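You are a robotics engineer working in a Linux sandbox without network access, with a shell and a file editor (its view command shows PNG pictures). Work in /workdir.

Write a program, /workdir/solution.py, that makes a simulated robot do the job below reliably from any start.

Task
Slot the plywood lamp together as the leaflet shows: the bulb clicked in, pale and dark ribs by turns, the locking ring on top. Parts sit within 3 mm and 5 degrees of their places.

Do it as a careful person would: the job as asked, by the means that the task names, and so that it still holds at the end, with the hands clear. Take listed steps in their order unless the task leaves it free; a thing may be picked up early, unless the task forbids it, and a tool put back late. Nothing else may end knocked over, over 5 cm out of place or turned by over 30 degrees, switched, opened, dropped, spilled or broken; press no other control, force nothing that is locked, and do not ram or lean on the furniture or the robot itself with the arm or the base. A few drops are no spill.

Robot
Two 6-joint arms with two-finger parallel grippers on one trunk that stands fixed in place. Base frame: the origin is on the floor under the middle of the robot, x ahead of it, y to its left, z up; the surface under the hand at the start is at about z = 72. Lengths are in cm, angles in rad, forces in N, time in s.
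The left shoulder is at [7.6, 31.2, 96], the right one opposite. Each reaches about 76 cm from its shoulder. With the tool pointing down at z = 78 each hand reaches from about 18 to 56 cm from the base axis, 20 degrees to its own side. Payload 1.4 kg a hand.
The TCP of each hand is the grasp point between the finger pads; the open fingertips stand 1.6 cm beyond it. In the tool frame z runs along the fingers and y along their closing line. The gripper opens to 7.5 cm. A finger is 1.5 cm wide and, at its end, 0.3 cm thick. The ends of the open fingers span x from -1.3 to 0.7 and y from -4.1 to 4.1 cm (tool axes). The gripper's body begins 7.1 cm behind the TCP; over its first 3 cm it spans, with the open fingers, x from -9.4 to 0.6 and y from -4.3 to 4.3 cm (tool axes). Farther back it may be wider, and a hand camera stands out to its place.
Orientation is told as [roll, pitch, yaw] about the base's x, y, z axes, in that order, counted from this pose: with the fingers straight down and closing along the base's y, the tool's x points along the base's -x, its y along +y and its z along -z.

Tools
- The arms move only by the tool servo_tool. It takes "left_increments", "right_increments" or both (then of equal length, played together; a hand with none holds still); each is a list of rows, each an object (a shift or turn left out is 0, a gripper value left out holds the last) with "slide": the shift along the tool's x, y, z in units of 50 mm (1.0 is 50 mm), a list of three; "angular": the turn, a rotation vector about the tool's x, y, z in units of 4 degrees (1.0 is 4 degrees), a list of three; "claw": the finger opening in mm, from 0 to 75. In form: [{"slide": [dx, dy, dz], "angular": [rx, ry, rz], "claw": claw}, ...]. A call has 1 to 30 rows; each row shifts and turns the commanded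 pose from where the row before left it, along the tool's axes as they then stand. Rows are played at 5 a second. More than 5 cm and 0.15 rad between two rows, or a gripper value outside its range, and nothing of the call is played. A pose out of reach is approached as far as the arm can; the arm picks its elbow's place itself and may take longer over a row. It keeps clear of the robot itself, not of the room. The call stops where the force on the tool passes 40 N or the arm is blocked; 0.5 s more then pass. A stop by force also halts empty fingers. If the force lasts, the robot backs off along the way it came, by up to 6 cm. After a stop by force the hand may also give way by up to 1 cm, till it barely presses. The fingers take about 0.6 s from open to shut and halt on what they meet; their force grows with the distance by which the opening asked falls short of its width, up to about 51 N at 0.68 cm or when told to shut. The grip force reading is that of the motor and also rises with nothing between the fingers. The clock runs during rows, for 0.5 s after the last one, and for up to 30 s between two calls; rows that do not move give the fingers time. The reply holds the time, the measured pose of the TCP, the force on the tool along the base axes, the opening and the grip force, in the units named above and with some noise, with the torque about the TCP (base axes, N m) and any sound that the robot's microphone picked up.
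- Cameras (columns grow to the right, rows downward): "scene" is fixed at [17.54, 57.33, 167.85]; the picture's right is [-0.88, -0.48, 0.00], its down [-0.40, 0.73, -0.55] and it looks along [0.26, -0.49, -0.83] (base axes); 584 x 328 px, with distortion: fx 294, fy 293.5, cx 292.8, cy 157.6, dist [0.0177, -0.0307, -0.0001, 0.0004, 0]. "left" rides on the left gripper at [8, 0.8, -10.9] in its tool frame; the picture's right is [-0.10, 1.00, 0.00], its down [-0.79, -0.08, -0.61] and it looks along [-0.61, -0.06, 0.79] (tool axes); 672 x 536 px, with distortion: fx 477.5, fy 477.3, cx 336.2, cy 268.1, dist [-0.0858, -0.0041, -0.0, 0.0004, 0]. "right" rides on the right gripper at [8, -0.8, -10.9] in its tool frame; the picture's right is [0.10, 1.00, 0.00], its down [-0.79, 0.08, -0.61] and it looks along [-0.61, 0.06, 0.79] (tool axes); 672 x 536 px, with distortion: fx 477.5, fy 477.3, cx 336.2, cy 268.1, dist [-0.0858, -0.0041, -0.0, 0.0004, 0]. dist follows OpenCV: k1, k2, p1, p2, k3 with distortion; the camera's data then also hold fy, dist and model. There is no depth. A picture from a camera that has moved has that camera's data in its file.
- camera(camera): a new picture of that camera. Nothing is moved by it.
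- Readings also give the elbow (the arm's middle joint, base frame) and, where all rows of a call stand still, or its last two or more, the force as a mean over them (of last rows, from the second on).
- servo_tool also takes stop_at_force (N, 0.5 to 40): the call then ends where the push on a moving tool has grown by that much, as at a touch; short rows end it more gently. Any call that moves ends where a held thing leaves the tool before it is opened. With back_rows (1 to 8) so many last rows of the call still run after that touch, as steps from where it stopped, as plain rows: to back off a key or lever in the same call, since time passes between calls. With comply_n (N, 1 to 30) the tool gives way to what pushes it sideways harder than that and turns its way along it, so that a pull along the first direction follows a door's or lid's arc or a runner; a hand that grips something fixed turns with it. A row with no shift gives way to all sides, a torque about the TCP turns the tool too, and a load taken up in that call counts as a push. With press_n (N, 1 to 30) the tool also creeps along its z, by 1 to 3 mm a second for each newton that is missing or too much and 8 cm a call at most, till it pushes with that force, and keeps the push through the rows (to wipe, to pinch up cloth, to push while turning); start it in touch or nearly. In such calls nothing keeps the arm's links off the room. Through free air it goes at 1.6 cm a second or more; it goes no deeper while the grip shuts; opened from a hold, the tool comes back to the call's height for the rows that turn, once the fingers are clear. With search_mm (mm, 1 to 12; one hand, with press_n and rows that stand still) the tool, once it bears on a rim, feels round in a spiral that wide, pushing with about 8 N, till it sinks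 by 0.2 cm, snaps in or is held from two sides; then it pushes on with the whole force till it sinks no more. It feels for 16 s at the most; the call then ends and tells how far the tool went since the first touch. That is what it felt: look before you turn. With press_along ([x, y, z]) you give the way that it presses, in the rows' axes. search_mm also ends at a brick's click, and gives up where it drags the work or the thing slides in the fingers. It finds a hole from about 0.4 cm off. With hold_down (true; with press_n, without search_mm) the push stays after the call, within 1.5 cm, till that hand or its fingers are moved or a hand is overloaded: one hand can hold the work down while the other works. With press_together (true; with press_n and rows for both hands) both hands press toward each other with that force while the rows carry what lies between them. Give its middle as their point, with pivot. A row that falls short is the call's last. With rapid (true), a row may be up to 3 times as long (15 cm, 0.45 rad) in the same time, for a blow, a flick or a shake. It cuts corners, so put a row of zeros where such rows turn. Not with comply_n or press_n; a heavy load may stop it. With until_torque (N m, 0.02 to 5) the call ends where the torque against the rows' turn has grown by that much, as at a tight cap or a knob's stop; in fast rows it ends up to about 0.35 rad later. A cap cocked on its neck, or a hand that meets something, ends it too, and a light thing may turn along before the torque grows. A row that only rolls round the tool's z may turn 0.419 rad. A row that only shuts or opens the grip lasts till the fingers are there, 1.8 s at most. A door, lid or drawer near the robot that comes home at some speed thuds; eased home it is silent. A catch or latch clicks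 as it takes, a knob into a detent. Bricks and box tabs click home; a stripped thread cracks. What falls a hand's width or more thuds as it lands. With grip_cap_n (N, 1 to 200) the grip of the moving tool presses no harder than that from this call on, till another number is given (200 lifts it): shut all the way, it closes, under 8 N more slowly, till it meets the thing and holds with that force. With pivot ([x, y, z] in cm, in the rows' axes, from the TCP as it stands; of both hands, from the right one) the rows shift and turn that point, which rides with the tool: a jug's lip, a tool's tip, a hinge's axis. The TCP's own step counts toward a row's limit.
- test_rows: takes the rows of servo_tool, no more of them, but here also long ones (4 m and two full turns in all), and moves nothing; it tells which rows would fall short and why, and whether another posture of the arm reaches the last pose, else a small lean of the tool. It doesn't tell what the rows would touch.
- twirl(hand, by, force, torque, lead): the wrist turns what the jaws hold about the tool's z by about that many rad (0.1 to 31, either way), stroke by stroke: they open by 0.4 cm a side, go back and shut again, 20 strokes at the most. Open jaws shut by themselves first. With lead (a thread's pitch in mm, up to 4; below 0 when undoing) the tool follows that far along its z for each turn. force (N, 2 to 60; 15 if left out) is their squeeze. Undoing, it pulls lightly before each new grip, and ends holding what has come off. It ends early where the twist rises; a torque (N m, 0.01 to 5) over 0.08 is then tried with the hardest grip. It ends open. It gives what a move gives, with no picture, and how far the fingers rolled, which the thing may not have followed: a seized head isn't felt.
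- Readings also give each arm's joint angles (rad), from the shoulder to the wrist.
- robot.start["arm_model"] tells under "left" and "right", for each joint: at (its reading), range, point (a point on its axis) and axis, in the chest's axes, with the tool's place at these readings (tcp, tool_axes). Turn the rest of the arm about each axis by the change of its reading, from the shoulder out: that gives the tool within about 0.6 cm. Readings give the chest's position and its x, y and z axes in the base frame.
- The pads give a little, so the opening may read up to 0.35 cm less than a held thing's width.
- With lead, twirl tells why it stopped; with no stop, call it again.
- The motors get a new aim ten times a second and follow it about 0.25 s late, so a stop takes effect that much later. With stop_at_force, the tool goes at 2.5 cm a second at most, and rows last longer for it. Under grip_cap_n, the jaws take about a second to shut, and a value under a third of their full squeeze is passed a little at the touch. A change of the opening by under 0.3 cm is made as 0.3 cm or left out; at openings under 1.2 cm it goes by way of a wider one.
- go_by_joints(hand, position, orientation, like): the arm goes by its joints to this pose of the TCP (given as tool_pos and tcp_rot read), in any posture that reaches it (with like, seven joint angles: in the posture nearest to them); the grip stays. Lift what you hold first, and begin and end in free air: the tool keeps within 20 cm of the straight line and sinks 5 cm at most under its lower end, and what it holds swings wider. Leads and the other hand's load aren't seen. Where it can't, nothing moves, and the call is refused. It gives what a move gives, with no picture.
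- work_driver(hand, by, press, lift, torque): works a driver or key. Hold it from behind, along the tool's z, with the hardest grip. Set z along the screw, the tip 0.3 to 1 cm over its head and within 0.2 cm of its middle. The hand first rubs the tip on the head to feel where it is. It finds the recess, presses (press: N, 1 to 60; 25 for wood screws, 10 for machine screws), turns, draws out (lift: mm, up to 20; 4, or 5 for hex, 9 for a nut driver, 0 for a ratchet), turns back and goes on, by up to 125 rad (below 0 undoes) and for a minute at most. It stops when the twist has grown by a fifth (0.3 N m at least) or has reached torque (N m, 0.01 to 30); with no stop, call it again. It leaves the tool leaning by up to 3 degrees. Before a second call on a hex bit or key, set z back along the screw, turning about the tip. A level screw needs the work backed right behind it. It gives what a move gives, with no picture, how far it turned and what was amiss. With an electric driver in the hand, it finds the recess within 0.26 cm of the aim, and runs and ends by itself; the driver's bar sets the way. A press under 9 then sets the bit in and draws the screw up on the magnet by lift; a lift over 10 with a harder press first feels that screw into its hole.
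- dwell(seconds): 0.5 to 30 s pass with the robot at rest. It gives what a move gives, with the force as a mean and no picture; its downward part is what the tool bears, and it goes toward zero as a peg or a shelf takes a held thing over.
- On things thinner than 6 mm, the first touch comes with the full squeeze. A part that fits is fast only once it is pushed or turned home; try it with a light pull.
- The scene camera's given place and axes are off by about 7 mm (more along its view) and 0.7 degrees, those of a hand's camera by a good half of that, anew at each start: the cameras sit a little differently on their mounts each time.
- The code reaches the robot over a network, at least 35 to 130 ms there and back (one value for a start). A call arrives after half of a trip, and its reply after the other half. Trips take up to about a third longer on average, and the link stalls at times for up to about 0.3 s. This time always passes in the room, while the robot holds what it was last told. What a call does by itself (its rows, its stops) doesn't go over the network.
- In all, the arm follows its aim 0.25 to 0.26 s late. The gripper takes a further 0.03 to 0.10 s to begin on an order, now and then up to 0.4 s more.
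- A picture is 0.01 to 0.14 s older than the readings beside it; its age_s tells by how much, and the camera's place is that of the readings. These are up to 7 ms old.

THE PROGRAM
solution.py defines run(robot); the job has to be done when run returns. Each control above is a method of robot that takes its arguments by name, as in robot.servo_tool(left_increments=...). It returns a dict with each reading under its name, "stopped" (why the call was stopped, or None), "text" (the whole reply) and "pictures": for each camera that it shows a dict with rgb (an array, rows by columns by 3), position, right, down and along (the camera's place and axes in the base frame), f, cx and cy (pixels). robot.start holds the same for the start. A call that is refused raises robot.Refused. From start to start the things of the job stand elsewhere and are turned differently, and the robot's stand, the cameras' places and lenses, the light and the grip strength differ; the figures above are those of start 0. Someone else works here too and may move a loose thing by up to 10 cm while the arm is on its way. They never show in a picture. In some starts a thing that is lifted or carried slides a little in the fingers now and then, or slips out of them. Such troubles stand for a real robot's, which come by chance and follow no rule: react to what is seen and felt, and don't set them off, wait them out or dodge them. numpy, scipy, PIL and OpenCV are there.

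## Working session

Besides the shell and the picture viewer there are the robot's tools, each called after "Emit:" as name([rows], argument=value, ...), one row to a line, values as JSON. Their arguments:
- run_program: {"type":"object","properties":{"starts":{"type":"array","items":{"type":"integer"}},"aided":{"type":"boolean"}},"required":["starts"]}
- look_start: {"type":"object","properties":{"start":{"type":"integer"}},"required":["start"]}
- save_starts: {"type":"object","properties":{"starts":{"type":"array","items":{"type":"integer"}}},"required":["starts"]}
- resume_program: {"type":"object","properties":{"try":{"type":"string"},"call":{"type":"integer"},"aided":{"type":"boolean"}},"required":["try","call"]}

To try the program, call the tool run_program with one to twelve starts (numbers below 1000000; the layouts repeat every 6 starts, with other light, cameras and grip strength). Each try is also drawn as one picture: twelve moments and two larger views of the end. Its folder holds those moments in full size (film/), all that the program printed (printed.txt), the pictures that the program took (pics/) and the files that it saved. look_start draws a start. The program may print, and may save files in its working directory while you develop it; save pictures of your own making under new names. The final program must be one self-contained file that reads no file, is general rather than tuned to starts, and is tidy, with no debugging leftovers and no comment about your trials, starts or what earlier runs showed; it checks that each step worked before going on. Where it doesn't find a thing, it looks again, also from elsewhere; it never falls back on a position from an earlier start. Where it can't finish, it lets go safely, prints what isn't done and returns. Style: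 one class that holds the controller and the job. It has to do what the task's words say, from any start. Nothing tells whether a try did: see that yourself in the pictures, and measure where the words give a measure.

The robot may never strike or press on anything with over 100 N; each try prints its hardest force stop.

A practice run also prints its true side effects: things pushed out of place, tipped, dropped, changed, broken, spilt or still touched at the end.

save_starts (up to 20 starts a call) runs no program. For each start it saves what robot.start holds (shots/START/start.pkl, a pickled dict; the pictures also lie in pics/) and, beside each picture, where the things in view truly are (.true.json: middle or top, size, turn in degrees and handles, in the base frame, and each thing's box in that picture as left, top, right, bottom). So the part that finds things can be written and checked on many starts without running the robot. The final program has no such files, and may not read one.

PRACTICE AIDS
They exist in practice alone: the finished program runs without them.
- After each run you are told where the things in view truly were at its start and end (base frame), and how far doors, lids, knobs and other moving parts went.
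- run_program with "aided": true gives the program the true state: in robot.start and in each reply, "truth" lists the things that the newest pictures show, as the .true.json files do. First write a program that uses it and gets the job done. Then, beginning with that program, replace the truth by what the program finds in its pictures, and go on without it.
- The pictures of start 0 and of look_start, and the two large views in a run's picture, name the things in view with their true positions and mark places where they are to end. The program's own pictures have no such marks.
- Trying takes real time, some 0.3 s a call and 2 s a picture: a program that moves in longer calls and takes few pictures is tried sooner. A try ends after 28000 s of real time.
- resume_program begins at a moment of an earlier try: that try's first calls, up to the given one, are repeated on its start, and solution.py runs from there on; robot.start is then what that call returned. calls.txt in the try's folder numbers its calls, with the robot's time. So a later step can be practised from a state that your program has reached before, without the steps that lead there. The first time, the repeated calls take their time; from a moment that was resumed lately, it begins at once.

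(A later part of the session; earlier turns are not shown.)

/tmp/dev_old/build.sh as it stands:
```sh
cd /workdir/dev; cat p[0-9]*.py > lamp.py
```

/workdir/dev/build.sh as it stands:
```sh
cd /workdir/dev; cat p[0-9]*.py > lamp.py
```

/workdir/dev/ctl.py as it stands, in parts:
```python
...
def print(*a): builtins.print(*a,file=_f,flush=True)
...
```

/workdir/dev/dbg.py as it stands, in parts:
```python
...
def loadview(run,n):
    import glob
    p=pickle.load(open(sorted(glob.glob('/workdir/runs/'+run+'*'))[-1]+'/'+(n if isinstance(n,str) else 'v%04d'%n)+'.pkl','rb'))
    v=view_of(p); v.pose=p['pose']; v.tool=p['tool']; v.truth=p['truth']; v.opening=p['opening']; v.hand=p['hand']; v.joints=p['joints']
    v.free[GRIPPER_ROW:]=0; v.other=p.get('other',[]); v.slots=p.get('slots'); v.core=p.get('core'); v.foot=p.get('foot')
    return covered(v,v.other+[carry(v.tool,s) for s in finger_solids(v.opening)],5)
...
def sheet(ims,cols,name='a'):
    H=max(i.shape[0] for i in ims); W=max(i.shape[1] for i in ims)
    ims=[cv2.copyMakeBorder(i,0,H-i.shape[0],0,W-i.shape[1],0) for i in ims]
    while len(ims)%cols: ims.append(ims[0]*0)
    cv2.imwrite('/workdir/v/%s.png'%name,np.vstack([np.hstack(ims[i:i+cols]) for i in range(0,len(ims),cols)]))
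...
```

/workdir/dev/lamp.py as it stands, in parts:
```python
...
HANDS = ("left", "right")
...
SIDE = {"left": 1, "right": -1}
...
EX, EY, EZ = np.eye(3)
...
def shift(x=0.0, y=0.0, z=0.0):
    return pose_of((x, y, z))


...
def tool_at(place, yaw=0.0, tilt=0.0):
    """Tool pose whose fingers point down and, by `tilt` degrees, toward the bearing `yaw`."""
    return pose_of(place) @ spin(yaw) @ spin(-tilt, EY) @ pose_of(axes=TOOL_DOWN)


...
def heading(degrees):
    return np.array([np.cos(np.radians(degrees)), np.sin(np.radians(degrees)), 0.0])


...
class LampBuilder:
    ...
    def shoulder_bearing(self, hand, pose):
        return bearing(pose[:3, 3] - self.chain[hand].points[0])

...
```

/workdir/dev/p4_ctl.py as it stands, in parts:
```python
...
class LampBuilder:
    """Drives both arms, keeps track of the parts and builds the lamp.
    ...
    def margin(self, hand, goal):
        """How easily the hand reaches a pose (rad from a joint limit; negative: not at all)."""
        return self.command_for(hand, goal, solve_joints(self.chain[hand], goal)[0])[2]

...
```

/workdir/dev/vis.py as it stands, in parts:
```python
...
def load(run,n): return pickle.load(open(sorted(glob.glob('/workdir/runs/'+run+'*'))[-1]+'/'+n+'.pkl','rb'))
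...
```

```bash
cd /workdir/dev; sec(){ awk "/===== $2 /{f=1;next} /=====/{f=0} f" ../runs/$1/log.txt; }; for r in 7 8 9 10 11 12; do echo "== rib $r"; sec 029_start42 "rib $r" | cut -c1-200; done; ls ../runs/029_start42 | head -30
```

```text
== rib 7
   rack 444 [  60.43  -30.19   73.88 -171.64    0.69] 300 0.79
   rack 446 [  60.34  -30.09   73.96 -171.75    0.28] 161 0.75
   rack 451 [  60.32  -30.03   73.98 -171.71    0.3 ] 137 0.83
  grasp rib 454 yaw 9 [ 0.03 -0.    0.02 -0.11  0.15  0.04] 0.32
  draw 456 2 calls [-0.04 -0.17  0.1   0.25  0.47 -0.  ] 51 0.41 
   measure rib 459 [-0.05 -0.02 -0.16 -0.09 -0.05  0.13] 95 0.77 in foot [ 2.86 -0.18  2.67  0.85 -0.62  0.72] 
   wheel 459 [ 0.03 -0.08 15.24  0.13  0.04  0.83] 100 0.93 
   measure rib 465 [0.02 0.06 0.08 0.02 0.27 0.03] 72 0.61 in foot [ 0.05  0.02  2.51 -0.13  0.38 -0.12] 
   wheel 465 [ 0.04 -0.08 15.24  0.15  0.07  0.68] 96 0.9 
    > 468 before [ 0.03  0.01  1.64  0.18 -0.19  0.11] [0.3, -0.6, 0.5]
    > 469  [-0.03 -0.    1.06  0.06 -0.01 -0.  ] [0.0, -0.1, 0.0]
    > 470  [-0.02 -0.02  0.7  -0.06  0.05 -0.05] [0.1, 0.8, 0.8]
   seek rib True
    > 471  [-0.   -0.01  0.11  0.02  0.02  0.02] [0.8, 1.0, 0.1]
    > 472  [-0.08  0.09 -0.09  0.07 -0.09  0.08] [-0.9, 0.0, 5.4]
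    > 473  [-0.11  0.08 -0.13  0.07 -0.1  -0.09] [-0.7, -0.7, 5.1]
    > 474  [ 0.03  0.13  0.01  0.19 -0.49 -0.17] [0.1, -0.7, -0.7]
   measure rib 476 [ 0.09 -0.05  0.04 -0.03 -0.98 -0.04] 54 0.68 in foot [ 0.1  -0.04  0.14 -0.01 -0.49 -0.21] 
    > 479  [-0.02 -0.04 -0.06 -0.05  0.12 -0.05] [-1.1, -1.1, 3.8]
    > 480  [ 0.04 -0.03  0.02 -0.06  0.12 -0.17] [-1.2, -1.2, -0.6]
  swing 5 calls from [44.41 -1.83 74.4  28.51] target [44.  -5.  74.4 88. ] got [44.27 -4.93 74.4  87.92]
   wheel 483 [-0.08 -0.05 15.23  0.23 -0.03 -0.57] 75 0.94 
  foot [44.36 -5.16 74.4  87.54]
MARK rib7 call 485
== rib 8
   rack 488 [  60.27  -30.27   73.86 -171.34    0.74] 290 0.83
   locate  490 r 1.0 [ 0.01  0.11  0.1  -0.02  0.45 -0.2 ] 154 0.61
   rack 490 [  60.29  -30.15   73.96 -171.51    0.56] 187 0.77
   locate  495 r 1.0 [ 0.04  0.31 -0.04  0.16  0.16  0.46] 123 0.63
   rack 495 [  60.33  -29.83   73.92 -171.06    0.39] 159 0.81
  grasp rib 498 yaw 9 [-0.07  0.07  0.01  0.08 -0.07 -0.04] 0.32
  draw 500 2 calls [ 0.31 -0.38  0.25 -0.31 -1.01  0.82] 58 0.39 
   measure rib 503 [ 0.04 -0.04 -0.14  0.11 -0.02  0.06] 94 0.76 in foot [ 2.88 -0.46  2.89  0.41 -0.63  0.52] 
   wheel 503 [-0.   -0.15 15.26  0.09  0.07 -0.65] 96 0.91 
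   measure rib 509 [-0.03 -0.02 -0.14  0.06  0.19 -0.01] 78 0.63 in foot [0.15 0.07 2.23 0.97 0.13 0.03] 
   wheel 509 [-0.01 -0.13 15.24  0.11  0.18 -1.77] 90 0.87 
    > 512 before [-0.16 -0.03  1.71 -0.08  0.13 -0.01] [-0.1, 0.8, 0.0]
    > 513  [ 0.16  0.02  1.1  -0.24  0.02  0.04] [-0.1, 0.0, 0.7]
    > 514  [ 0.01 -0.06  0.74 -0.33  0.37  0.12] [1.2, 1.6, 0.6]
   seek rib True
    > 515  [-0.04  0.02  0.14  0.35 -0.3   0.25] [0.3, 0.4, 0.6]
    > 516  [-0.09  0.07 -0.27  0.19 -0.01  0.19] [0.7, 0.6, 0.8]
    > 517  [-0.1   0.03 -0.32  0.23  0.08  0.15] [0.6, 0.5, 5.5]
    > 518  [ 0.08  0.07 -0.2   0.54 -0.33  0.12] [-1.2, -0.8, -0.1]
   measure rib 520 [-0.05 -0.01 -0.01 -0.06  0.15 -0.01] 55 0.71 in foot [-0.12  0.04 -0.24  0.51  0.76  0.12] 
    > 523  [ 0.01 -0.15 -0.07 -0.05  0.08 -0.09] [-1.6, 0.0, 4.1]
    > 524  [ 0.11 -0.19 -0.02 -0.07 -0.2   0.03] [-1.2, -1.2, 0.9]
    > 527  [ 0.03 -0.16 -0.05 -0.11  0.   -0.17] [0.2, -0.8, 3.4]
    > 528  [ 0.13 -0.24  0.05 -0.   -0.08 -0.25] [-1.8, -1.1, -1.3]
    > 531  [ 0.09 -0.18 -0.07 -0.18 -0.07 -0.19] [-0.2, -0.8, 3.5]
    > 532  [ 0.15 -0.28 -0.01  0.06 -0.08 -0.19] [-3.1, -0.5, 1.5]
  swing 13 calls from [44.36 -5.15 74.4  87.54] target [ 44.    0.   74.4 148. ] got [ 44.68  -1.31  74.4  146.3 ]
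   wheel 535 [-0.52 -0.08 15.23  0.45 -1.59 -0.14] 71 0.92 
  foot [ 44.76  -1.15  74.4  146.41]
MARK rib8 call 537
== rib 9
   rack 540 [  60.11  -30.33   73.81 -170.95    0.89] 283 0.9
   locate  542 r 1.0 [0.12 0.43 0.01 0.16 0.39 0.11] 178 0.65
   rack 542 [  60.24  -29.89   73.83 -170.8     0.59] 208 0.76
   rack 547 [  60.25  -29.85   73.86 -170.79    0.62] 181 0.8
  grasp rib 550 yaw 10 [ 0.12 -0.03  0.15 -0.06  0.18  0.01] 0.32
  draw 552 2 calls [ 0.3  -0.29  0.28 -0.71 -1.23  1.55] 62 0.33 
   measure rib 555 [ 0.02  0.04 -0.08 -0.03  0.13  0.09] 92 0.7 in foot [ 2.58 -0.28  2.78  0.61 -0.31  0.71] 
   wheel 555 [ 0.04 -0.13 15.26  0.16  0.16  0.73] 92 0.91 
   measure rib 561 [ 0.04 -0.03 -0.01 -0.06 -0.18  0.06] 74 0.6 in foot [ 0.06 -0.01  2.61  0.07  0.21 -0.21] 
   wheel 561 [ 0.01 -0.1  15.23  0.2   0.17  0.07] 85 0.86 
    > 564 before [-0.3  -0.02  1.85  0.08  0.36  0.18] [-0.8, -0.4, 0.3]
    > 565  [ 0.07 -0.07  1.1  -0.08 -0.08  0.22] [-0.2, -0.5, 0.5]
    > 566  [ 0.05 -0.06  0.57 -0.17 -0.19  0.19] [1.8, 1.4, -0.5]
   seek rib True
    > 567  [-0.13  0.04 -0.04  0.02  0.34  0.19] [0.4, 0.6, 0.7]
    > 568  [-0.16  0.09 -0.12  0.17  0.22  0.38] [-0.9, -0.7, 4.2]
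    > 569  [-0.17  0.04 -0.16  0.15  0.27  0.27] [-1.1, -1.1, 4.1]
    > 570  [ 0.04  0.05 -0.04  0.17  0.04  0.48] [-0.6, 1.0, 2.4]
   measure rib 572 [ 0.01  0.01  0.08  0.02 -0.52 -0.05] 51 0.66 in foot [ 0.06  0.    0.12  0.12 -0.57  0.46] 
    > 575  [-0.   -0.11 -0.06 -0.17  0.2  -0.14] [-0.8, 0.9, 2.7]
    > 576  [ 0.06 -0.17 -0.02 -0.11  0.2  -0.19] [-2.6, 0.3, 0.4]
  swing 5 calls from [ 44.77  -1.17  74.4  146.38] target [  44.    -4.5   74.4 -152. ] got [  44.51   -4.93   74.4  -152.45]
   wheel 579 [-0.12 -0.14 15.22  0.4   0.06  0.17] 67 0.89 
  foot [  44.55   -5.08   74.4  -152.77]
MARK rib9 call 581
== rib 10
   rack 584 [  59.88  -30.3    73.71 -170.39    0.99] 269 0.96
   rack 586 [  60.09  -29.9    73.79 -170.27    0.74] 214 0.88
   rack 591 [  60.14  -29.82   73.79 -170.25    0.76] 194 0.87
  grasp rib 594 yaw 11 [ 0.07  0.14  0.11  0.14  0.5  -0.02] 0.32
  draw 596 2 calls [ 0.18 -0.1   0.3  -0.37 -1.21  0.33] 56 0.3 
   measure rib 599 [ 0.07 -0.09 -0.06  0.11  0.14  0.  ] 90 0.74 in foot [ 2.77 -0.41  2.78  0.45 -0.69  0.29] 
   wheel 599 [ 0.08 -0.19 15.23  0.15  0.32  0.03] 89 0.89 
   measure rib 605 [-0.03 -0.03  0.11  0.04 -0.15 -0.  ] 70 0.59 in foot [ 0.1   0.07  2.6   0.7  -0.15 -0.12] 
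   wheel 605 [ 0.1  -0.14 15.2   0.12  0.59 -0.96] 86 0.87 
    > 608 before [-0.21 -0.03  1.83  0.01  0.48  0.06] [0.5, 0.2, 1.4]
    > 609  [-0.01 -0.03  1.25 -0.15  0.2   0.11] [-0.4, -0.5, 1.4]
    > 610  [ 0.   -0.06  0.86 -0.19  0.26 -0.08] [1.2, 1.1, 0.3]
   seek rib True
    > 611  [-0.05  0.11  0.34  0.18 -0.02 -0.  ] [0.3, 0.2, -0.2]
    > 612  [-0.08  0.12 -0.03  0.38 -0.05  0.16] [0.0, -0.6, 4.0]
    > 613  [-0.11  0.12 -0.07  0.41 -0.03  0.2 ] [-0.8, 0.0, 8.7]
    > 614  [-0.    0.23  0.06  0.53 -0.42  0.24] [-0.5, 0.1, -0.4]
   measure rib 616 [ 0.11  0.   -0.04 -0.05 -0.21 -0.03] 51 0.65 in foot [0.05 0.02 0.06 0.5  0.38 0.06] 
    > 619  [ 0.01 -0.12 -0.07 -0.23 -0.03 -0.04] [-0.1, -1.0, 5.3]
    > 620  [ 0.07 -0.14 -0.02 -0.12 -0.2  -0.09] [0.8, -1.7, 2.4]
  swing 5 calls from [  44.53   -5.07   74.4  -152.84] target [ 44.   -4.5  74.4 -92. ] got [ 44.14  -5.17  74.4  -93.15]
   wheel 622 [-0.12 -0.07 15.21  0.34 -0.18 -0.48] 57 0.88 
  foot [ 44.2   -5.31  74.4  -93.45]
MARK rib10 call 624
== rib 11
   rack 627 [  59.74  -30.39   73.66 -170.79    1.4 ] 256 0.91
   rack 629 [  60.01  -29.91   73.71 -170.38    0.98] 205 0.95
   rack 634 [  60.06  -29.83   73.77 -170.34    0.85] 165 0.94
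  grasp rib 637 yaw 11 [-0.05 -0.01  0.1  -0.01  0.21 -0.11] 0.32
  draw 639 2 calls [-0.03 -0.58  0.02 -1.55 -0.26  1.66] 67 0.49 
   measure rib 642 [ 0.08  0.   -0.09  0.07  0.02  0.15] 84 0.76 in foot [ 2.92 -0.2   2.84  0.14 -0.72  0.58] 
   wheel 642 [ 0.06 -0.14 15.25  0.08  0.28 -0.55] 79 0.87 
   measure rib 648 [-0.02 -0.02 -0.   -0.03 -0.14  0.06] 76 0.62 in foot [-0.08  0.1   2.42  0.9   0.15 -0.1 ] 
   wheel 648 [ 0.05 -0.09 15.22  0.09  0.35 -1.38] 73 0.82 
    > 651 before [-0.11 -0.01  1.67 -0.13  0.04  0.07] [-0.6, 0.0, 0.9]
    > 652  [ 0.04 -0.    1.11 -0.05  0.17 -0.01] [0.4, 0.6, 0.3]
    > 653  [ 0.07 -0.11  0.64 -0.21  0.17  0.26] [0.8, 0.5, 0.5]
   seek rib True
    > 654  [-0.12  0.08  0.01  0.29  0.07  0.23] [0.3, -0.5, 0.6]
    > 655  [-0.11  0.06 -0.13  0.34 -0.03  0.23] [0.3, 0.8, 5.9]
    > 656  [-0.17  0.06 -0.17  0.29  0.07  0.23] [-0.6, -0.5, 7.1]
    > 657  [-0.    0.07 -0.01  0.52 -0.39  0.06] [-0.9, -1.2, 0.7]
   measure rib 659 [ 0.05  0.    0.03  0.01 -0.62 -0.04] 54 0.69 in foot [ 0.08  0.06  0.12  0.53 -0.09 -0.05] 
    > 662  [ 0.02 -0.15 -0.09 -0.11  0.16 -0.24] [0.5, 0.1, 5.1]
    > 663  [ 0.11 -0.2  -0.02  0.06 -0.01 -0.4 ] [-0.5, 0.3, 1.3]
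  swing 5 calls from [ 44.19  -5.33  74.4  -93.53] target [ 44.   -4.5  74.4 -32. ] got [ 44.47  -5.22  74.4  -33.23]
   wheel 665 [-0.06 -0.12 15.22  0.5  -0.14 -1.29] 53 0.9 
  foot [ 44.44  -5.27  74.4  -33.49]
MARK rib11 call 667
== rib 12
   rack 670 [  59.44  -30.13   73.37 -169.28    0.64] 191 0.78
   rack 672 [  59.44  -29.99   73.65 -170.55    0.86] 147 0.9
   rack 677 [  59.55  -30.01   73.66 -170.97    1.04] 128 0.93
  grasp rib 680 yaw 10 [-0.03 -0.01  0.07 -0.08  0.25  0.03] 0.32
  draw 682 2 calls [ 0.28 -0.05  0.62  1.62 -0.54 -2.17] 92 0.93 
   measure rib 685 [-0.07 -0.01 -0.12 -0.09  0.11  0.11] 88 0.72 in foot [ 2.73 -0.26  2.88  0.09 -0.61  0.26] 
   wheel 685 [ 0.09 -0.13 15.24  0.33  0.29 -1.37] 73 0.9 
   measure rib 691 [ 0.01 -0.01 -0.03  0.02  0.27  0.02] 77 0.69 in foot [0.18 0.08 2.32 1.31 0.23 0.11] 
   wheel 691 [ 0.09 -0.13 15.23  0.22  0.4  -2.58] 64 0.8 
    > 694 before [-0.15 -0.    1.81 -0.08  0.23  0.07] [-0.6, -0.7, 0.1]
    > 695  [ 0.03  0.03  1.08 -0.24  0.06  0.06] [-2.4, -0.9, 3.1]
    > 696  [ 0.01 -0.07  0.62 -0.24  0.18  0.11] [0.9, 0.1, 1.0]
   seek rib True
    > 697  [-0.06  0.01 -0.09  0.23  0.16  0.1 ] [-0.2, 0.8, 2.6]
    > 698  [-0.12  0.12 -0.17  0.3  -0.07  0.12] [0.4, -0.5, 3.4]
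    > 699  [-0.15  0.1  -0.22  0.32  0.07  0.14] [-1.9, -0.1, 6.3]
    > 700  [ 0.03  0.2  -0.1   0.55 -0.38  0.14] [-1.4, -0.6, 0.7]
   measure rib 702 [ 0.12  0.    0.13  0.01 -0.92 -0.03] 50 0.77 in foot [ 0.05  0.02  0.13  0.75 -0.34 -0.02] 
    > 704  [ 0.09 -0.22 -0.07  0.04  0.06 -0.61] [1.8, 0.4, 3.5]
    > 705  [ 0.15 -0.14 -0.04  0.19 -0.13 -0.69] [-1.5, -1.1, 5.6]
    > 708  [ 0.   -0.04 -0.07  0.14  0.22 -0.57] [0.5, -1.3, 5.5]
    > 709  [ 0.05 -0.01 -0.02  0.34  0.1  -0.74] [-1.2, -2.5, 3.2]
    > 712  [ 0.04 -0.17 -0.05  0.09  0.03 -0.67] [-1.2, -1.4, 6.8]
    > 713  [ 0.09 -0.15  0.01  0.29 -0.1  -0.9 ] [-0.9, -0.6, 3.4]
   locate <lambda> 714 r 2.5 [ 1.59 -0.77 -0.03 -0.26 -0.24 -3.27] 87 0.65
  swing 12 calls from [ 44.46  -5.29  74.4  -33.51] target [43.33 -4.35 74.4  -1.89] got [44.93 -5.12 74.4  -5.15]
   wheel 715 [ 0.02 -0.14 15.28  0.25  0.28 -2.05] 53 0.75 
   wheel 717 [-0.   -0.12 15.29  0.26  0.26 -4.32] 64 0.9 
   wheel 719 [-0.04 -0.07 15.29  0.03  0.08 -0.38] 60 0.86 
  foot [44.78 -5.36 74.4  -4.81]
MARK rib12 call 721
bulb.state
calls.txt
film
film.png
findingtheparts.state
log.txt
pics
printed.txt
rib1.state
rib10.state
rib11.state
rib12.state
rib2.state
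rib3.state
rib4.state
rib5.state
rib6.state
rib7.state
rib8.state
rib9.state
solution.py
tube.state
v0003.pkl
v0005.pkl
v0007.pkl
v0009.pkl
v0011.pkl
v0013.pkl
v0015.pkl
v0018.pkl
```

```bash
cd /workdir/dev; sec(){ awk "/===== $2 /{f=1;next} /=====/{f=0} f" ../runs/$1/log.txt; }; sec 029_start42 "ring" | cut -c1-200 | head -30; ls ../runs/029_start42/v07[0-5]*; sed -n 700,726p ../runs/029_start42/calls.txt | cut -c1-200
python3 - <<'E'
from dbg import *
ims=[]
for n in (702,706,710,714,715,717,719):
    try: v=loadview('029_start42',n)
    except Exception as e: print(n,e); continue
    im=np.clip(255*(v.rgb[...,::-1]/255.)**0.7,0,255).astype(np.uint8); im=cv2.rotate(im,cv2.ROTATE_180); cv2.putText(im,str(n),(10,30),0,1,(0,0,255),2); ims.append(im)
sheet(ims,3)
E
```

```text
  grasp ring 737 yaw -79 [-0.02 -0.07  0.2  -0.11  0.02 -0.16] 1.57
   measure ring 740 [-0.28  0.07  0.13  0.2  -0.81 -0.03] 244 0.92 in foot [-0.2   0.15 21.69 -0.14 -0.49  2.72] 
   measure ring 744 [-0.17 -0.01 -0.03 -0.08  0.19  0.05] 274 0.98 in foot [-0.05 -0.04 19.   -0.23  0.15  2.83] 
   locate outline 752 r 0.0 [-0.39 -0.54  0.51 -0.21  0.88 -0.01] 81 0.48
  inspect ring 752 [ 0.03 -0.33  1.25 -2.96  0.11  0.  ]
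  UNREACHABLE left [ 41.97 -12.76  97.13 157.49  30.  ]
TROUBLE 752 the left hand did not get to its goal (out of reach)
  foot [44.71 -5.48 74.4  -4.32]
  SWEEP ring
   locate ring_outline 756 r 50 [-16.68  22.11  -0.19  -1.26   0.8   -0.  ] 22 0.18
   locate ring_outline 759 r 50 [-1.12 -6.78  0.2  -0.69  0.77 -0.  ] 24 0.15
   locate ring_outline 762 r 50 [33.56 27.76 -0.04 -0.51 -3.04 -0.  ] 36 0.22
   locate ring_outline 765 r 50 [45.57 18.22  0.04 -0.49  1.85 -0.  ] 59 0.25
   locate ring_outline 768 r 50 [17.76  6.61  0.11 -1.22  0.57 -0.  ] 31 0.2
   locate ring_outline 771 r 50 [-22.22  40.31   0.19   0.46   0.42  -0.  ] 21 0.22
   locate ring_outline 775 r 50 [29.89  4.57 -0.47  0.31 -0.01 -0.  ] 26 0.32
   locate ring_outline 778 r 50 [ 0.34 -3.52  0.13  1.11 -1.59  0.  ] 30 0.29
   locate ring_outline 781 r 50 [ 37.77 -30.02  -0.04   1.92   0.92  -0.  ] 54 0.26
   locate ring_outline 784 r 50 [ 17.74 -34.99   0.19  -0.27   0.36   0.  ] 28 0.16
   locate ring_outline 787 r 50 [30.59  3.53  0.41 -1.6  -1.12  0.  ] 48 0.21
   locate ring_outline 790 r 50 [ 23.29 -24.34   0.05   0.5   -0.15  -0.  ] 27 0.36
TROUBLE 790 the ring is not to be found
  foot [44.71 -5.48 74.4  -4.32]
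  SWEEP ring
   locate ring_outline 794 r 50 [-17.02  22.11  -0.22  -0.53   0.48  -0.  ] 24 0.19
   locate ring_outline 797 r 50 [-1.18 -6.67  0.13 -0.94  1.16  0.  ] 29 0.18
   locate ring_outline 800 r 50 [33.89 24.44  0.44  0.35  0.74  0.  ] 44 0.23
   locate ring_outline 803 r 50 [45.   17.86  0.14 -1.03  1.65  0.  ] 63 0.27
   locate ring_outline 806 r 50 [25.25 11.38 -0.12  0.95 -0.33 -0.  ] 29 0.17
   locate ring_outline 809 r 50 [-1.12 -5.43  0.35  0.13  0.18 -0.  ] 25 0.14
../runs/029_start42/v0701.pkl
../runs/029_start42/v0702.pkl
../runs/029_start42/v0706.pkl
../runs/029_start42/v0710.pkl
../runs/029_start42/v0714.pkl
../runs/029_start42/v0715.pkl
../runs/029_start42/v0717.pkl
../runs/029_start42/v0719.pkl
../runs/029_start42/v0726.pkl
../runs/029_start42/v0729.pkl
../runs/029_start42/v0734.pkl
../runs/029_start42/v0740.pkl
../runs/029_start42/v0744.pkl
../runs/029_start42/v0752.pkl
../runs/029_start42/v0756.pkl
../runs/029_start42/v0759.pkl
700 975.7 s servo_tool
701 975.7 s camera
702 975.8 s camera
703 981.1 s servo_tool
704 982.5 s servo_tool
705 983.6 s servo_tool
706 983.7 s camera
707 986.0 s servo_tool
708 987.4 s servo_tool
709 988.5 s servo_tool
710 988.6 s camera
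711 990.9 s servo_tool
712 992.2 s servo_tool
713 993.4 s servo_tool
714 993.5 s camera
715 994.1 s camera
716 995.6 s servo_tool
717 995.6 s camera
718 997.5 s servo_tool
719 997.5 s camera
720 998.8 s servo_tool
721 1000.8 s servo_tool
722 1002.4 s servo_tool
723 1005.8 s servo_tool
724 1005.9 s test_rows
725 1008.3 s servo_tool
726 1008.4 s camera
```

View /workdir/v/a.png

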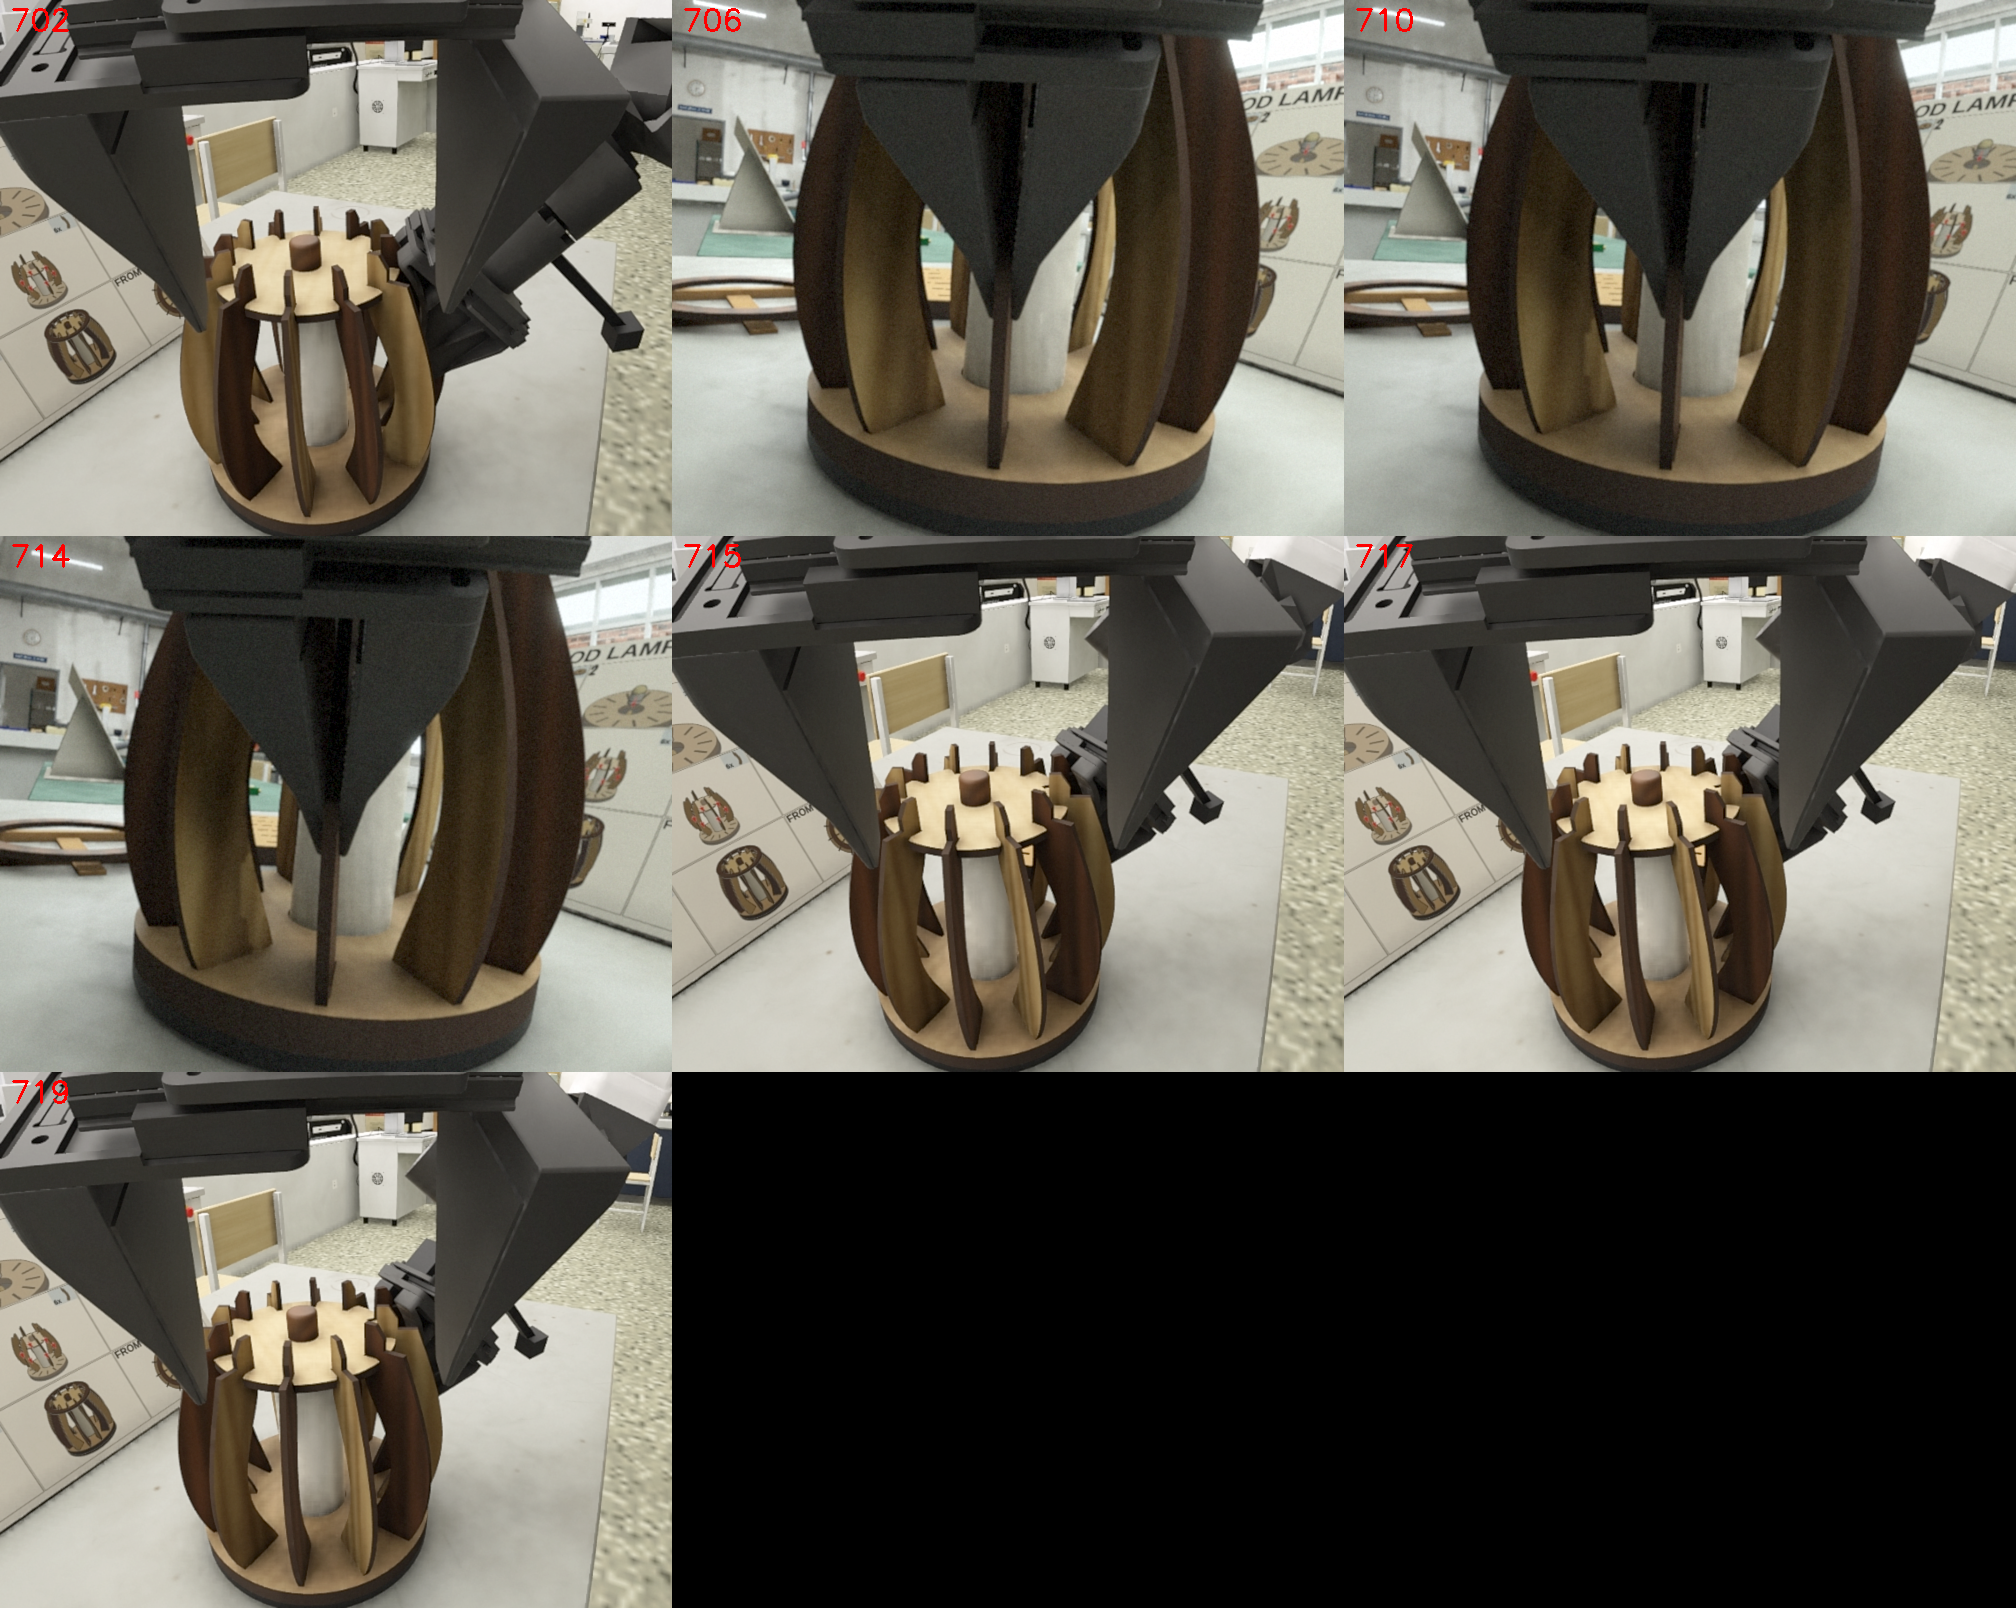

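```bash
cd /workdir/dev; ls ../runs/029_start42/film; python3 - <<'E'
from dbg import *
ims=[]
for n in (717,719,726,740,744,752):
    try: v=loadview('029_start42',n)
    except Exception as e: print(n,e); continue
    im=np.clip(255*(v.rgb[...,::-1]/255.)**0.7,0,255).astype(np.uint8); im=cv2.rotate(im,cv2.ROTATE_180)
    if n!=726: im=cv2.resize(im[160:536,120:580],None,fx=1.45,fy=1.45,interpolation=cv2.INTER_CUBIC)
    cv2.putText(im,str(n),(10,30),0,1,(0,0,255),2); ims.append(im)
sheet(ims,3)
E
sed -n 712,730p ../runs/029_start42/calls.txt
```

```text
00_0s.png
01_36s.png
02_106s.png
03_152s.png
04_214s.png
05_296s.png
06_366s.png
07_517s.png
08_715s.png
09_886s.png
10_1036s.png
11_1206s.png
712 992.2 s servo_tool
713 993.4 s servo_tool
714 993.5 s camera
715 994.1 s camera
716 995.6 s servo_tool
717 995.6 s camera
718 997.5 s servo_tool
719 997.5 s camera
720 998.8 s servo_tool
721 1000.8 s servo_tool
722 1002.4 s servo_tool
723 1005.8 s servo_tool
724 1005.9 s test_rows
725 1008.3 s servo_tool
726 1008.4 s camera
727 1008.9 s test_rows
728 1013.1 s servo_tool
729 1013.1 s camera
730 1014.5 s servo_tool
```

View /workdir/v/a.png

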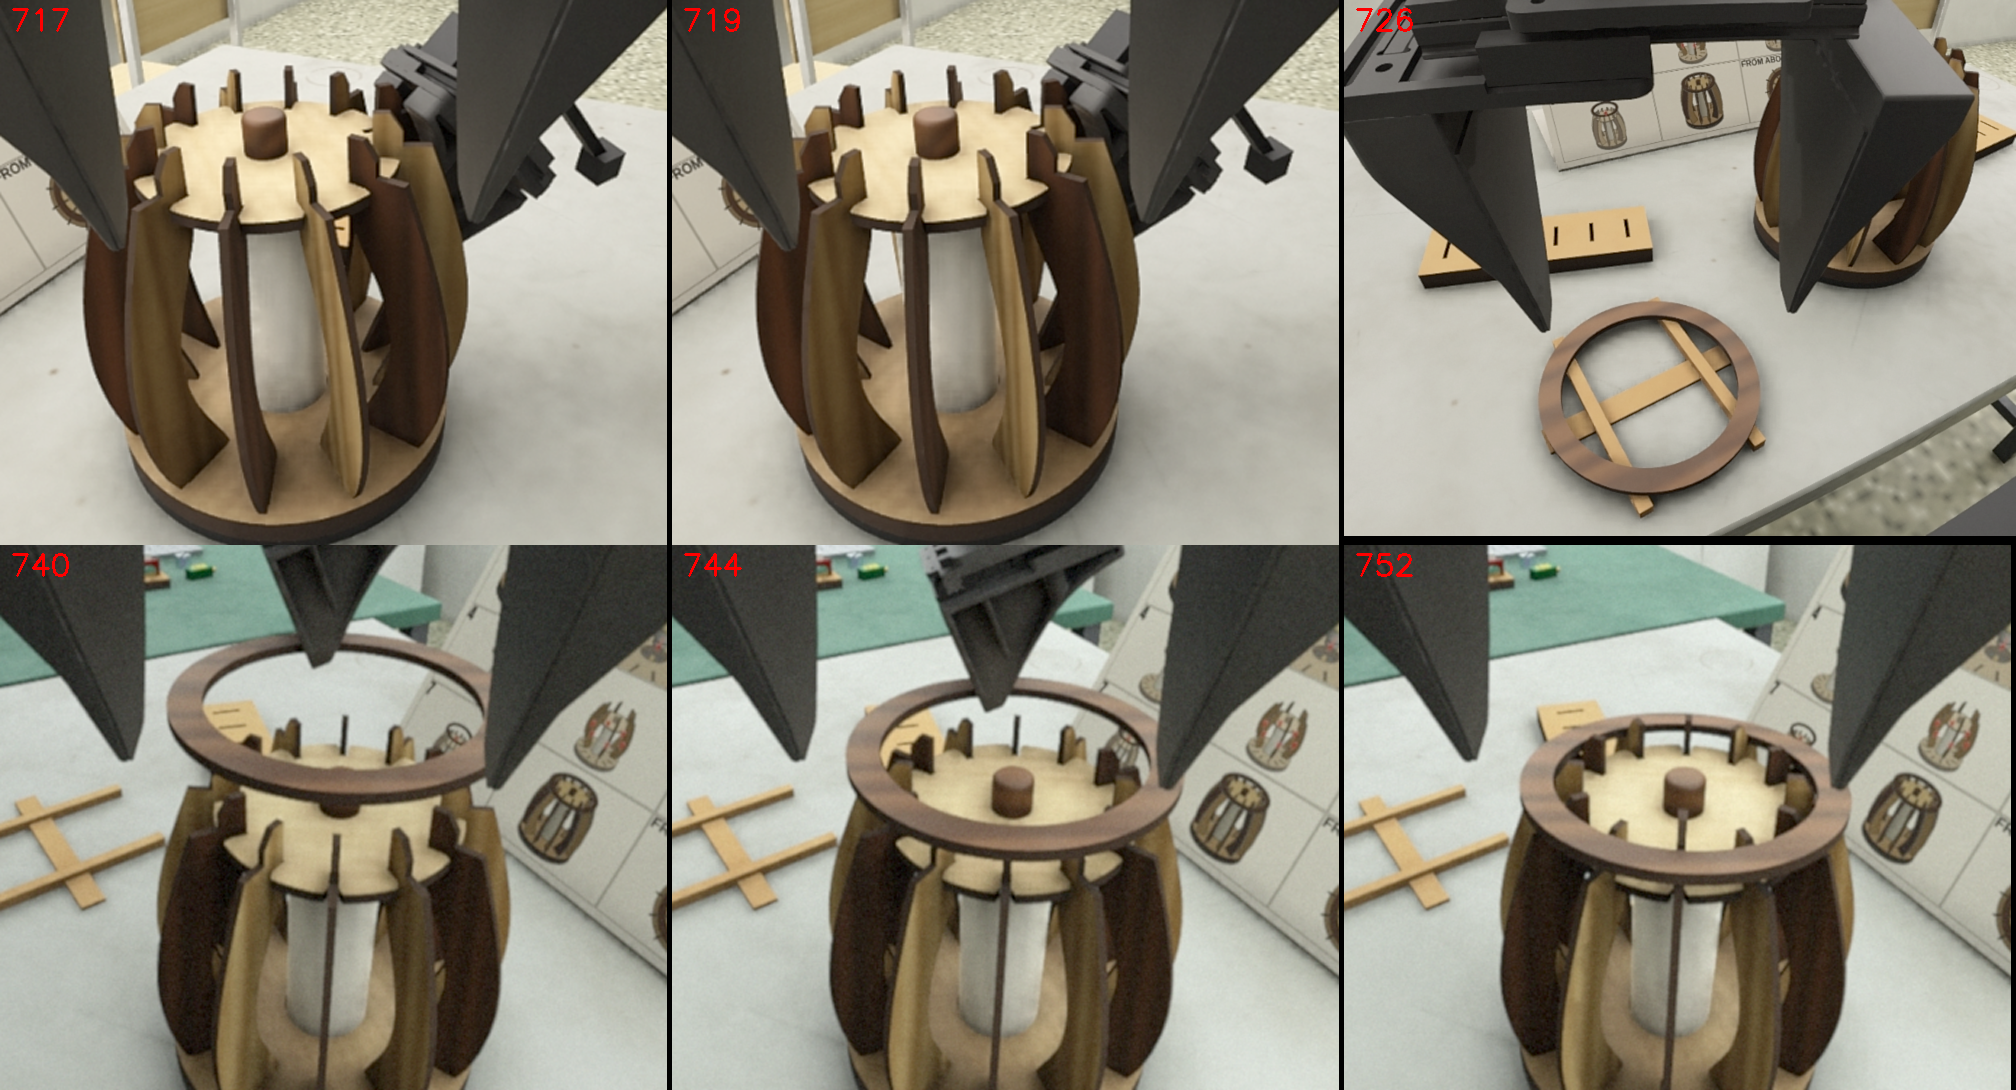

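```bash
cd /workdir/dev; for d in ../runs/02[789]_start*; do echo -n "$(basename $d) "; grep "inspect" $d/log.txt | awk '{printf "%s ", $2} END{print ""}' | tr '\n' ' '; grep "inspect ring" $d/log.txt | tail -1 | cut -c1-80; done; cat mkdev.sh; cat ed.py; cat rep.py
```

```text
027_start13 bulb tube wheel ring    inspect ring 738 [-0.05 -0.06 -0.02  0.34 -0.44  0.  ]
027_start14 bulb tube wheel ring    inspect ring 736 [-0.08 -0.11 -0.05  0.58 -0.17 -0.  ]
027_start15 bulb tube wheel ring    inspect ring 753 [ 0.05  0.07 -0.04  0.3  -0.25  0.  ]
027_start16 bulb tube wheel ring    inspect ring 726 [ 0.04 -0.03  0.12  0.09 -0.13  0.  ]
027_start17  027_start18 bulb tube wheel ring    inspect ring 789 [ 0.05 -0.03 -0.04  0.36 -0.17  0.  ]
028_start19 bulb tube wheel ring    inspect ring 798 [-0.06 -0.08 -0.02  0.28 -0.17 -0.  ]
028_start20 bulb tube wheel ring    inspect ring 762 [ 0.02  0.07 -0.09  0.25  0.03 -0.  ]
028_start21 bulb tube wheel ring    inspect ring 786 [ 0.01 -0.02 -0.03  0.25 -0.04  0.  ]
028_start22 bulb tube wheel ring    inspect ring 778 [ 0.03 -0.01  0.12  0.12 -0.08 -0.  ]
028_start23 bulb tube wheel ring    inspect ring 756 [ 0.01 -0.04  0.08  0.02  0.11 -0.  ]
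028_start24 bulb tube wheel ring    inspect ring 753 [ 0.03  0.03 -0.08 -0.   -0.01 -0.  ]
028_start25 bulb tube wheel ring    inspect ring 755 [ 0.08 -0.01 -0.01  0.38 -0.1  -0.  ]
028_start26 bulb tube wheel ring    inspect ring 769 [ 0.02  0.06 -0.17  0.52  0.21 -0.  ]
028_start27 bulb tube wheel ring    inspect ring 771 [ 0.    0.02 -0.03  0.42 -0.1   0.  ]
028_start28 bulb tube wheel ring    inspect ring 769 [ 0.02  0.02  0.06  0.25 -0.16 -0.  ]
028_start29 bulb tube wheel ring    inspect ring 750 [ 0.03 -0.12 -0.04  0.28 -0.01 -0.  ]
028_start30 bulb tube wheel ring    inspect ring 759 [ 0.03 -0.01 -0.01  0.37 -0.15  0.  ]
029_start31 bulb tube wheel ring    inspect ring 785 [ 0.04 -0.11  0.02  0.49 -0.32  0.  ]
029_start32 bulb tube wheel ring    inspect ring 796 [ 0.06  0.04 -0.04  0.41  0.05  0.  ]
029_start33 bulb tube wheel ring    inspect ring 779 [ 0.02 -0.01 -0.01  0.34 -0.36  0.  ]
029_start34 bulb tube wheel ring    inspect ring 753 [ 0.05 -0.08  0.17  0.15  0.11 -0.  ]
029_start35 bulb tube wheel ring    inspect ring 727 [ 0.01  0.03 -0.03  0.32 -0.17 -0.  ]
029_start36 bulb tube wheel ring    inspect ring 757 [ 0.02 -0.13  0.07  0.41  0.02  0.  ]
029_start37 bulb tube wheel ring    inspect ring 728 [ 0.07  0.07 -0.02  0.24  0.01 -0.  ]
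029_start38 bulb tube wheel ring    inspect ring 717 [-0.08  0.01  0.01  0.36 -0.12 -0.  ]
029_start39 bulb tube wheel ring    inspect ring 754 [-0.07 -0.01 -0.    0.24  0.04  0.  ]
029_start40 bulb tube wheel ring    inspect ring 751 [-0.04 -0.04  0.15  0.13 -0.09  0.  ]
029_start41 bulb tube wheel ring    inspect ring 779 [ 0.02 -0.01  0.01  0.25 -0.1  -0.  ]
029_start42 bulb tube wheel ring    inspect ring 752 [ 0.03 -0.33  1.25 -2.96  0.11  0.  ]
# self-contained solution.py with logging
cd /workdir/dev; sh build.sh
python3 - <<'P'
a=open('lamp.py').read(); a=a[:a.index('def run(robot)')]
d=open('dbg.py').read(); d=d[:d.index('def loadview')]
d=d.replace('import lamp\nfrom lamp import *\n','').replace('lamp.fit','fit')
open('../solution.py','w').write(a+d+'\ndef run(robot):\n    Dbg(robot).build()\n')
P
def sub(f,a,b,n=1):
    f='/workdir/dev/'+f; s=open(f).read(); assert s.count(a)>=1,(f,a); open(f,'w').write(s.replace(a,b) if n==0 else s.replace(a,b,n))
def between(f,a,b,new):
    f='/workdir/dev/'+f; s=open(f).read(); i=s.index(a); j=s.index(b,i) if b else len(s); open(f,'w').write(s[:i]+new+s[j:])
P1,P2,P3,P4,P5,DBG='p1_geom.py','p2_vision.py','p3_parts.py','p4_ctl.py','p5_job.py','dbg.py'
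"short report of runs: per step calls, measures, seeks, twists"
import sys,glob,re
for d in sorted(glob.glob('/workdir/runs/'+sys.argv[1]+'*')):
    try: L=open(d+'/log.txt').read().split('=====')
    except FileNotFoundError: continue
    print(d.split('/')[-1]); last=0
    for s in L:
        m=re.search(r'MARK \S+ call (\d+)',s); n=int(m[1]) if m else None
        num=lambda t:[float(x) for x in re.findall(r'-?\d+\.?\d*',t)]
        tw=[num(x)[5] for x in re.findall(r'wheel \d+ \[(.*?)\]',s)]
        me=[(num(a),float(c),num(b)) for a,c,b in re.findall(r'measure \w+ \d+ \[(.*?)\] \d+ (\S+) in foot \[(.*?)\]',s)]
        ins=re.findall(r'inspect \w+ \d+ (.*)',s)
        print('  %-7s'%s.split('\n')[0].strip()[:6],n and n-last,'g',''.join('x' if 'None' in x else 'o' for x in re.findall(r'grasp .*',s)),
          's',''.join(x[0] for x in re.findall(r'seek \w+ (\w+)',s)),'m',len(me),me and 'sl %.1f sh %.2f z %.2f'%(max(sum(x*x for x in a[:3])**.5 for a,_,_ in me),min(c for _,c,_ in me),me[-1][2][2]) or '',
          ' '.join('%.1f'%t for t in tw),re.sub(' +',' ',' '.join(ins)),*[w for w in ('TROUBLE','STUCK','SWEEP','NONE','UNREACH','not reach','stopped','thud','left the') if w in s])
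        last=n or last
```

```bash
cd /workdir/dev; python3 - <<'E'
from dbg import *
c=LampBuilder.__new__(LampBuilder); c.__dict__.update(pickle.load(open('/workdir/runs/029_start42/rib12.state','rb')))
for foot in ((44.7,-5.4),(42,0),(44,6)):
  c.foot=shift(*foot,74.4)
  for hand in HANDS:
    for dy,tilt in ((20,30),(0,30),(0,40),(0,20),(20,45)):
        out=[]
        for a in range(0,360,30):
            spot=c.foot[:3,3]+7.5*heading(a)+17*EZ
            goal=tool_at(spot,c.shoulder_bearing(hand,c.foot)+dy*SIDE[hand],tilt)@shift(-0.6,0,-1.62)
            out.append(min(c.margin(hand,goal),c.margin(hand,shift(z=3)@goal)))
        print(foot,hand,dy,tilt,np.array(out))
E
```

```text
(44.7, -5.4) left 20 30 [-1.    0.49  0.67  0.76  0.79  0.77  0.71  0.61  0.42 -1.   -1.   -1.  ]
(44.7, -5.4) left 0 30 [-1.    0.51  0.68  0.78  0.82  0.83  0.79  0.7   0.55 -1.   -1.   -1.  ]
(44.7, -5.4) left 0 40 [0.84 0.94 1.03 1.09 1.12 1.12 1.1  1.04 0.96 0.86 0.76 0.74]
(44.7, -5.4) left 0 20 [-1.   -1.    0.19  0.44  0.51  0.52  0.46  0.27 -1.   -1.   -1.   -1.  ]
(44.7, -5.4) left 20 45 [1.01 1.11 1.18 1.19 1.1  1.12 1.14 1.08 1.   0.93 0.9  0.93]
(44.7, -5.4) right 20 30 [0.6  0.53 0.54 0.6  0.67 0.74 0.79 0.82 0.84 0.82 0.77 0.69]
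(44.7, -5.4) right 0 30 [0.63 0.59 0.62 0.69 0.76 0.82 0.85 0.86 0.86 0.83 0.77 0.7 ]
(44.7, -5.4) right 0 40 [0.99 0.97 0.99 1.02 1.07 1.1  0.97 0.92 0.96 1.08 1.07 1.03]
(44.7, -5.4) right 0 20 [-1.   -1.   -1.    0.28  0.44  0.54  0.59  0.61  0.6   0.55  0.46  0.31]
(44.7, -5.4) right 20 45 [1.12 1.07 1.06 1.06 1.09 1.09 0.94 0.86 0.87 0.98 1.14 1.17]
(42, 0) left 20 30 [0.61 0.71 0.8  0.85 0.86 0.84 0.79 0.74 0.66 0.57 0.51 0.52]
(42, 0) left 0 30 [0.64 0.72 0.8  0.86 0.88 0.89 0.87 0.82 0.75 0.67 0.59 0.58]
(42, 0) left 0 40 [1.01 1.05 1.1  1.06 0.95 0.94 1.02 1.11 1.07 1.02 0.98 0.98]
(42, 0) left 0 20 [-1.    0.33  0.49  0.58  0.62  0.63  0.6   0.52  0.39 -1.   -1.   -1.  ]
(42, 0) left 20 45 [1.14 1.2  1.12 0.96 0.87 0.88 0.98 1.13 1.1  1.07 1.07 1.09]
(42, 0) right 20 30 [0.58 0.49 0.48 0.55 0.63 0.71 0.77 0.81 0.83 0.82 0.77 0.69]
(42, 0) right 0 30 [0.61 0.55 0.56 0.64 0.73 0.8  0.84 0.86 0.85 0.83 0.77 0.7 ]
(42, 0) right 0 40 [0.98 0.95 0.96 0.99 1.04 1.09 1.04 0.96 0.98 1.09 1.07 1.03]
(42, 0) right 0 20 [-1.   -1.   -1.   -1.    0.37  0.5   0.57  0.6   0.59  0.55  0.46  0.3 ]
(42, 0) right 20 45 [1.11 1.06 1.04 1.04 1.07 1.1  1.01 0.91 0.9  0.98 1.14 1.17]
(44, 6) left 20 30 [0.66 0.74 0.81 0.86 0.87 0.85 0.82 0.77 0.72 0.65 0.6  0.6 ]
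(44, 6) left 0 30 [0.69 0.75 0.82 0.86 0.89 0.9  0.89 0.86 0.81 0.74 0.68 0.66]
(44, 6) left 0 40 [1.04 1.07 1.11 1.02 0.9  0.86 0.91 1.04 1.1  1.07 1.03 1.02]
(44, 6) left 0 20 [ 0.18  0.39  0.51  0.59  0.64  0.65  0.63  0.58  0.49  0.36  0.1  -1.  ]
(44, 6) left 20 45 [1.16 1.21 1.07 0.92 0.81 0.8  0.88 1.02 1.12 1.1  1.1  1.12]
(44, 6) right 20 30 [-1.   -1.   -1.   -1.    0.39  0.58  0.68  0.75  0.77  0.74  0.65  0.48]
(44, 6) right 0 30 [-1.   -1.   -1.   -1.    0.52  0.68  0.76  0.8   0.8   0.76  0.66  0.5 ]
(44, 6) right 0 40 [0.82 0.73 0.74 0.83 0.93 1.01 1.07 1.1  1.09 1.06 1.01 0.92]
(44, 6) right 0 20 [-1.   -1.   -1.   -1.   -1.    0.24  0.43  0.5   0.49  0.42  0.2  -1.  ]
(44, 6) right 20 45 [0.99 0.9  0.87 0.91 0.98 1.05 1.11 1.14 1.12 1.2  1.16 1.08]
```

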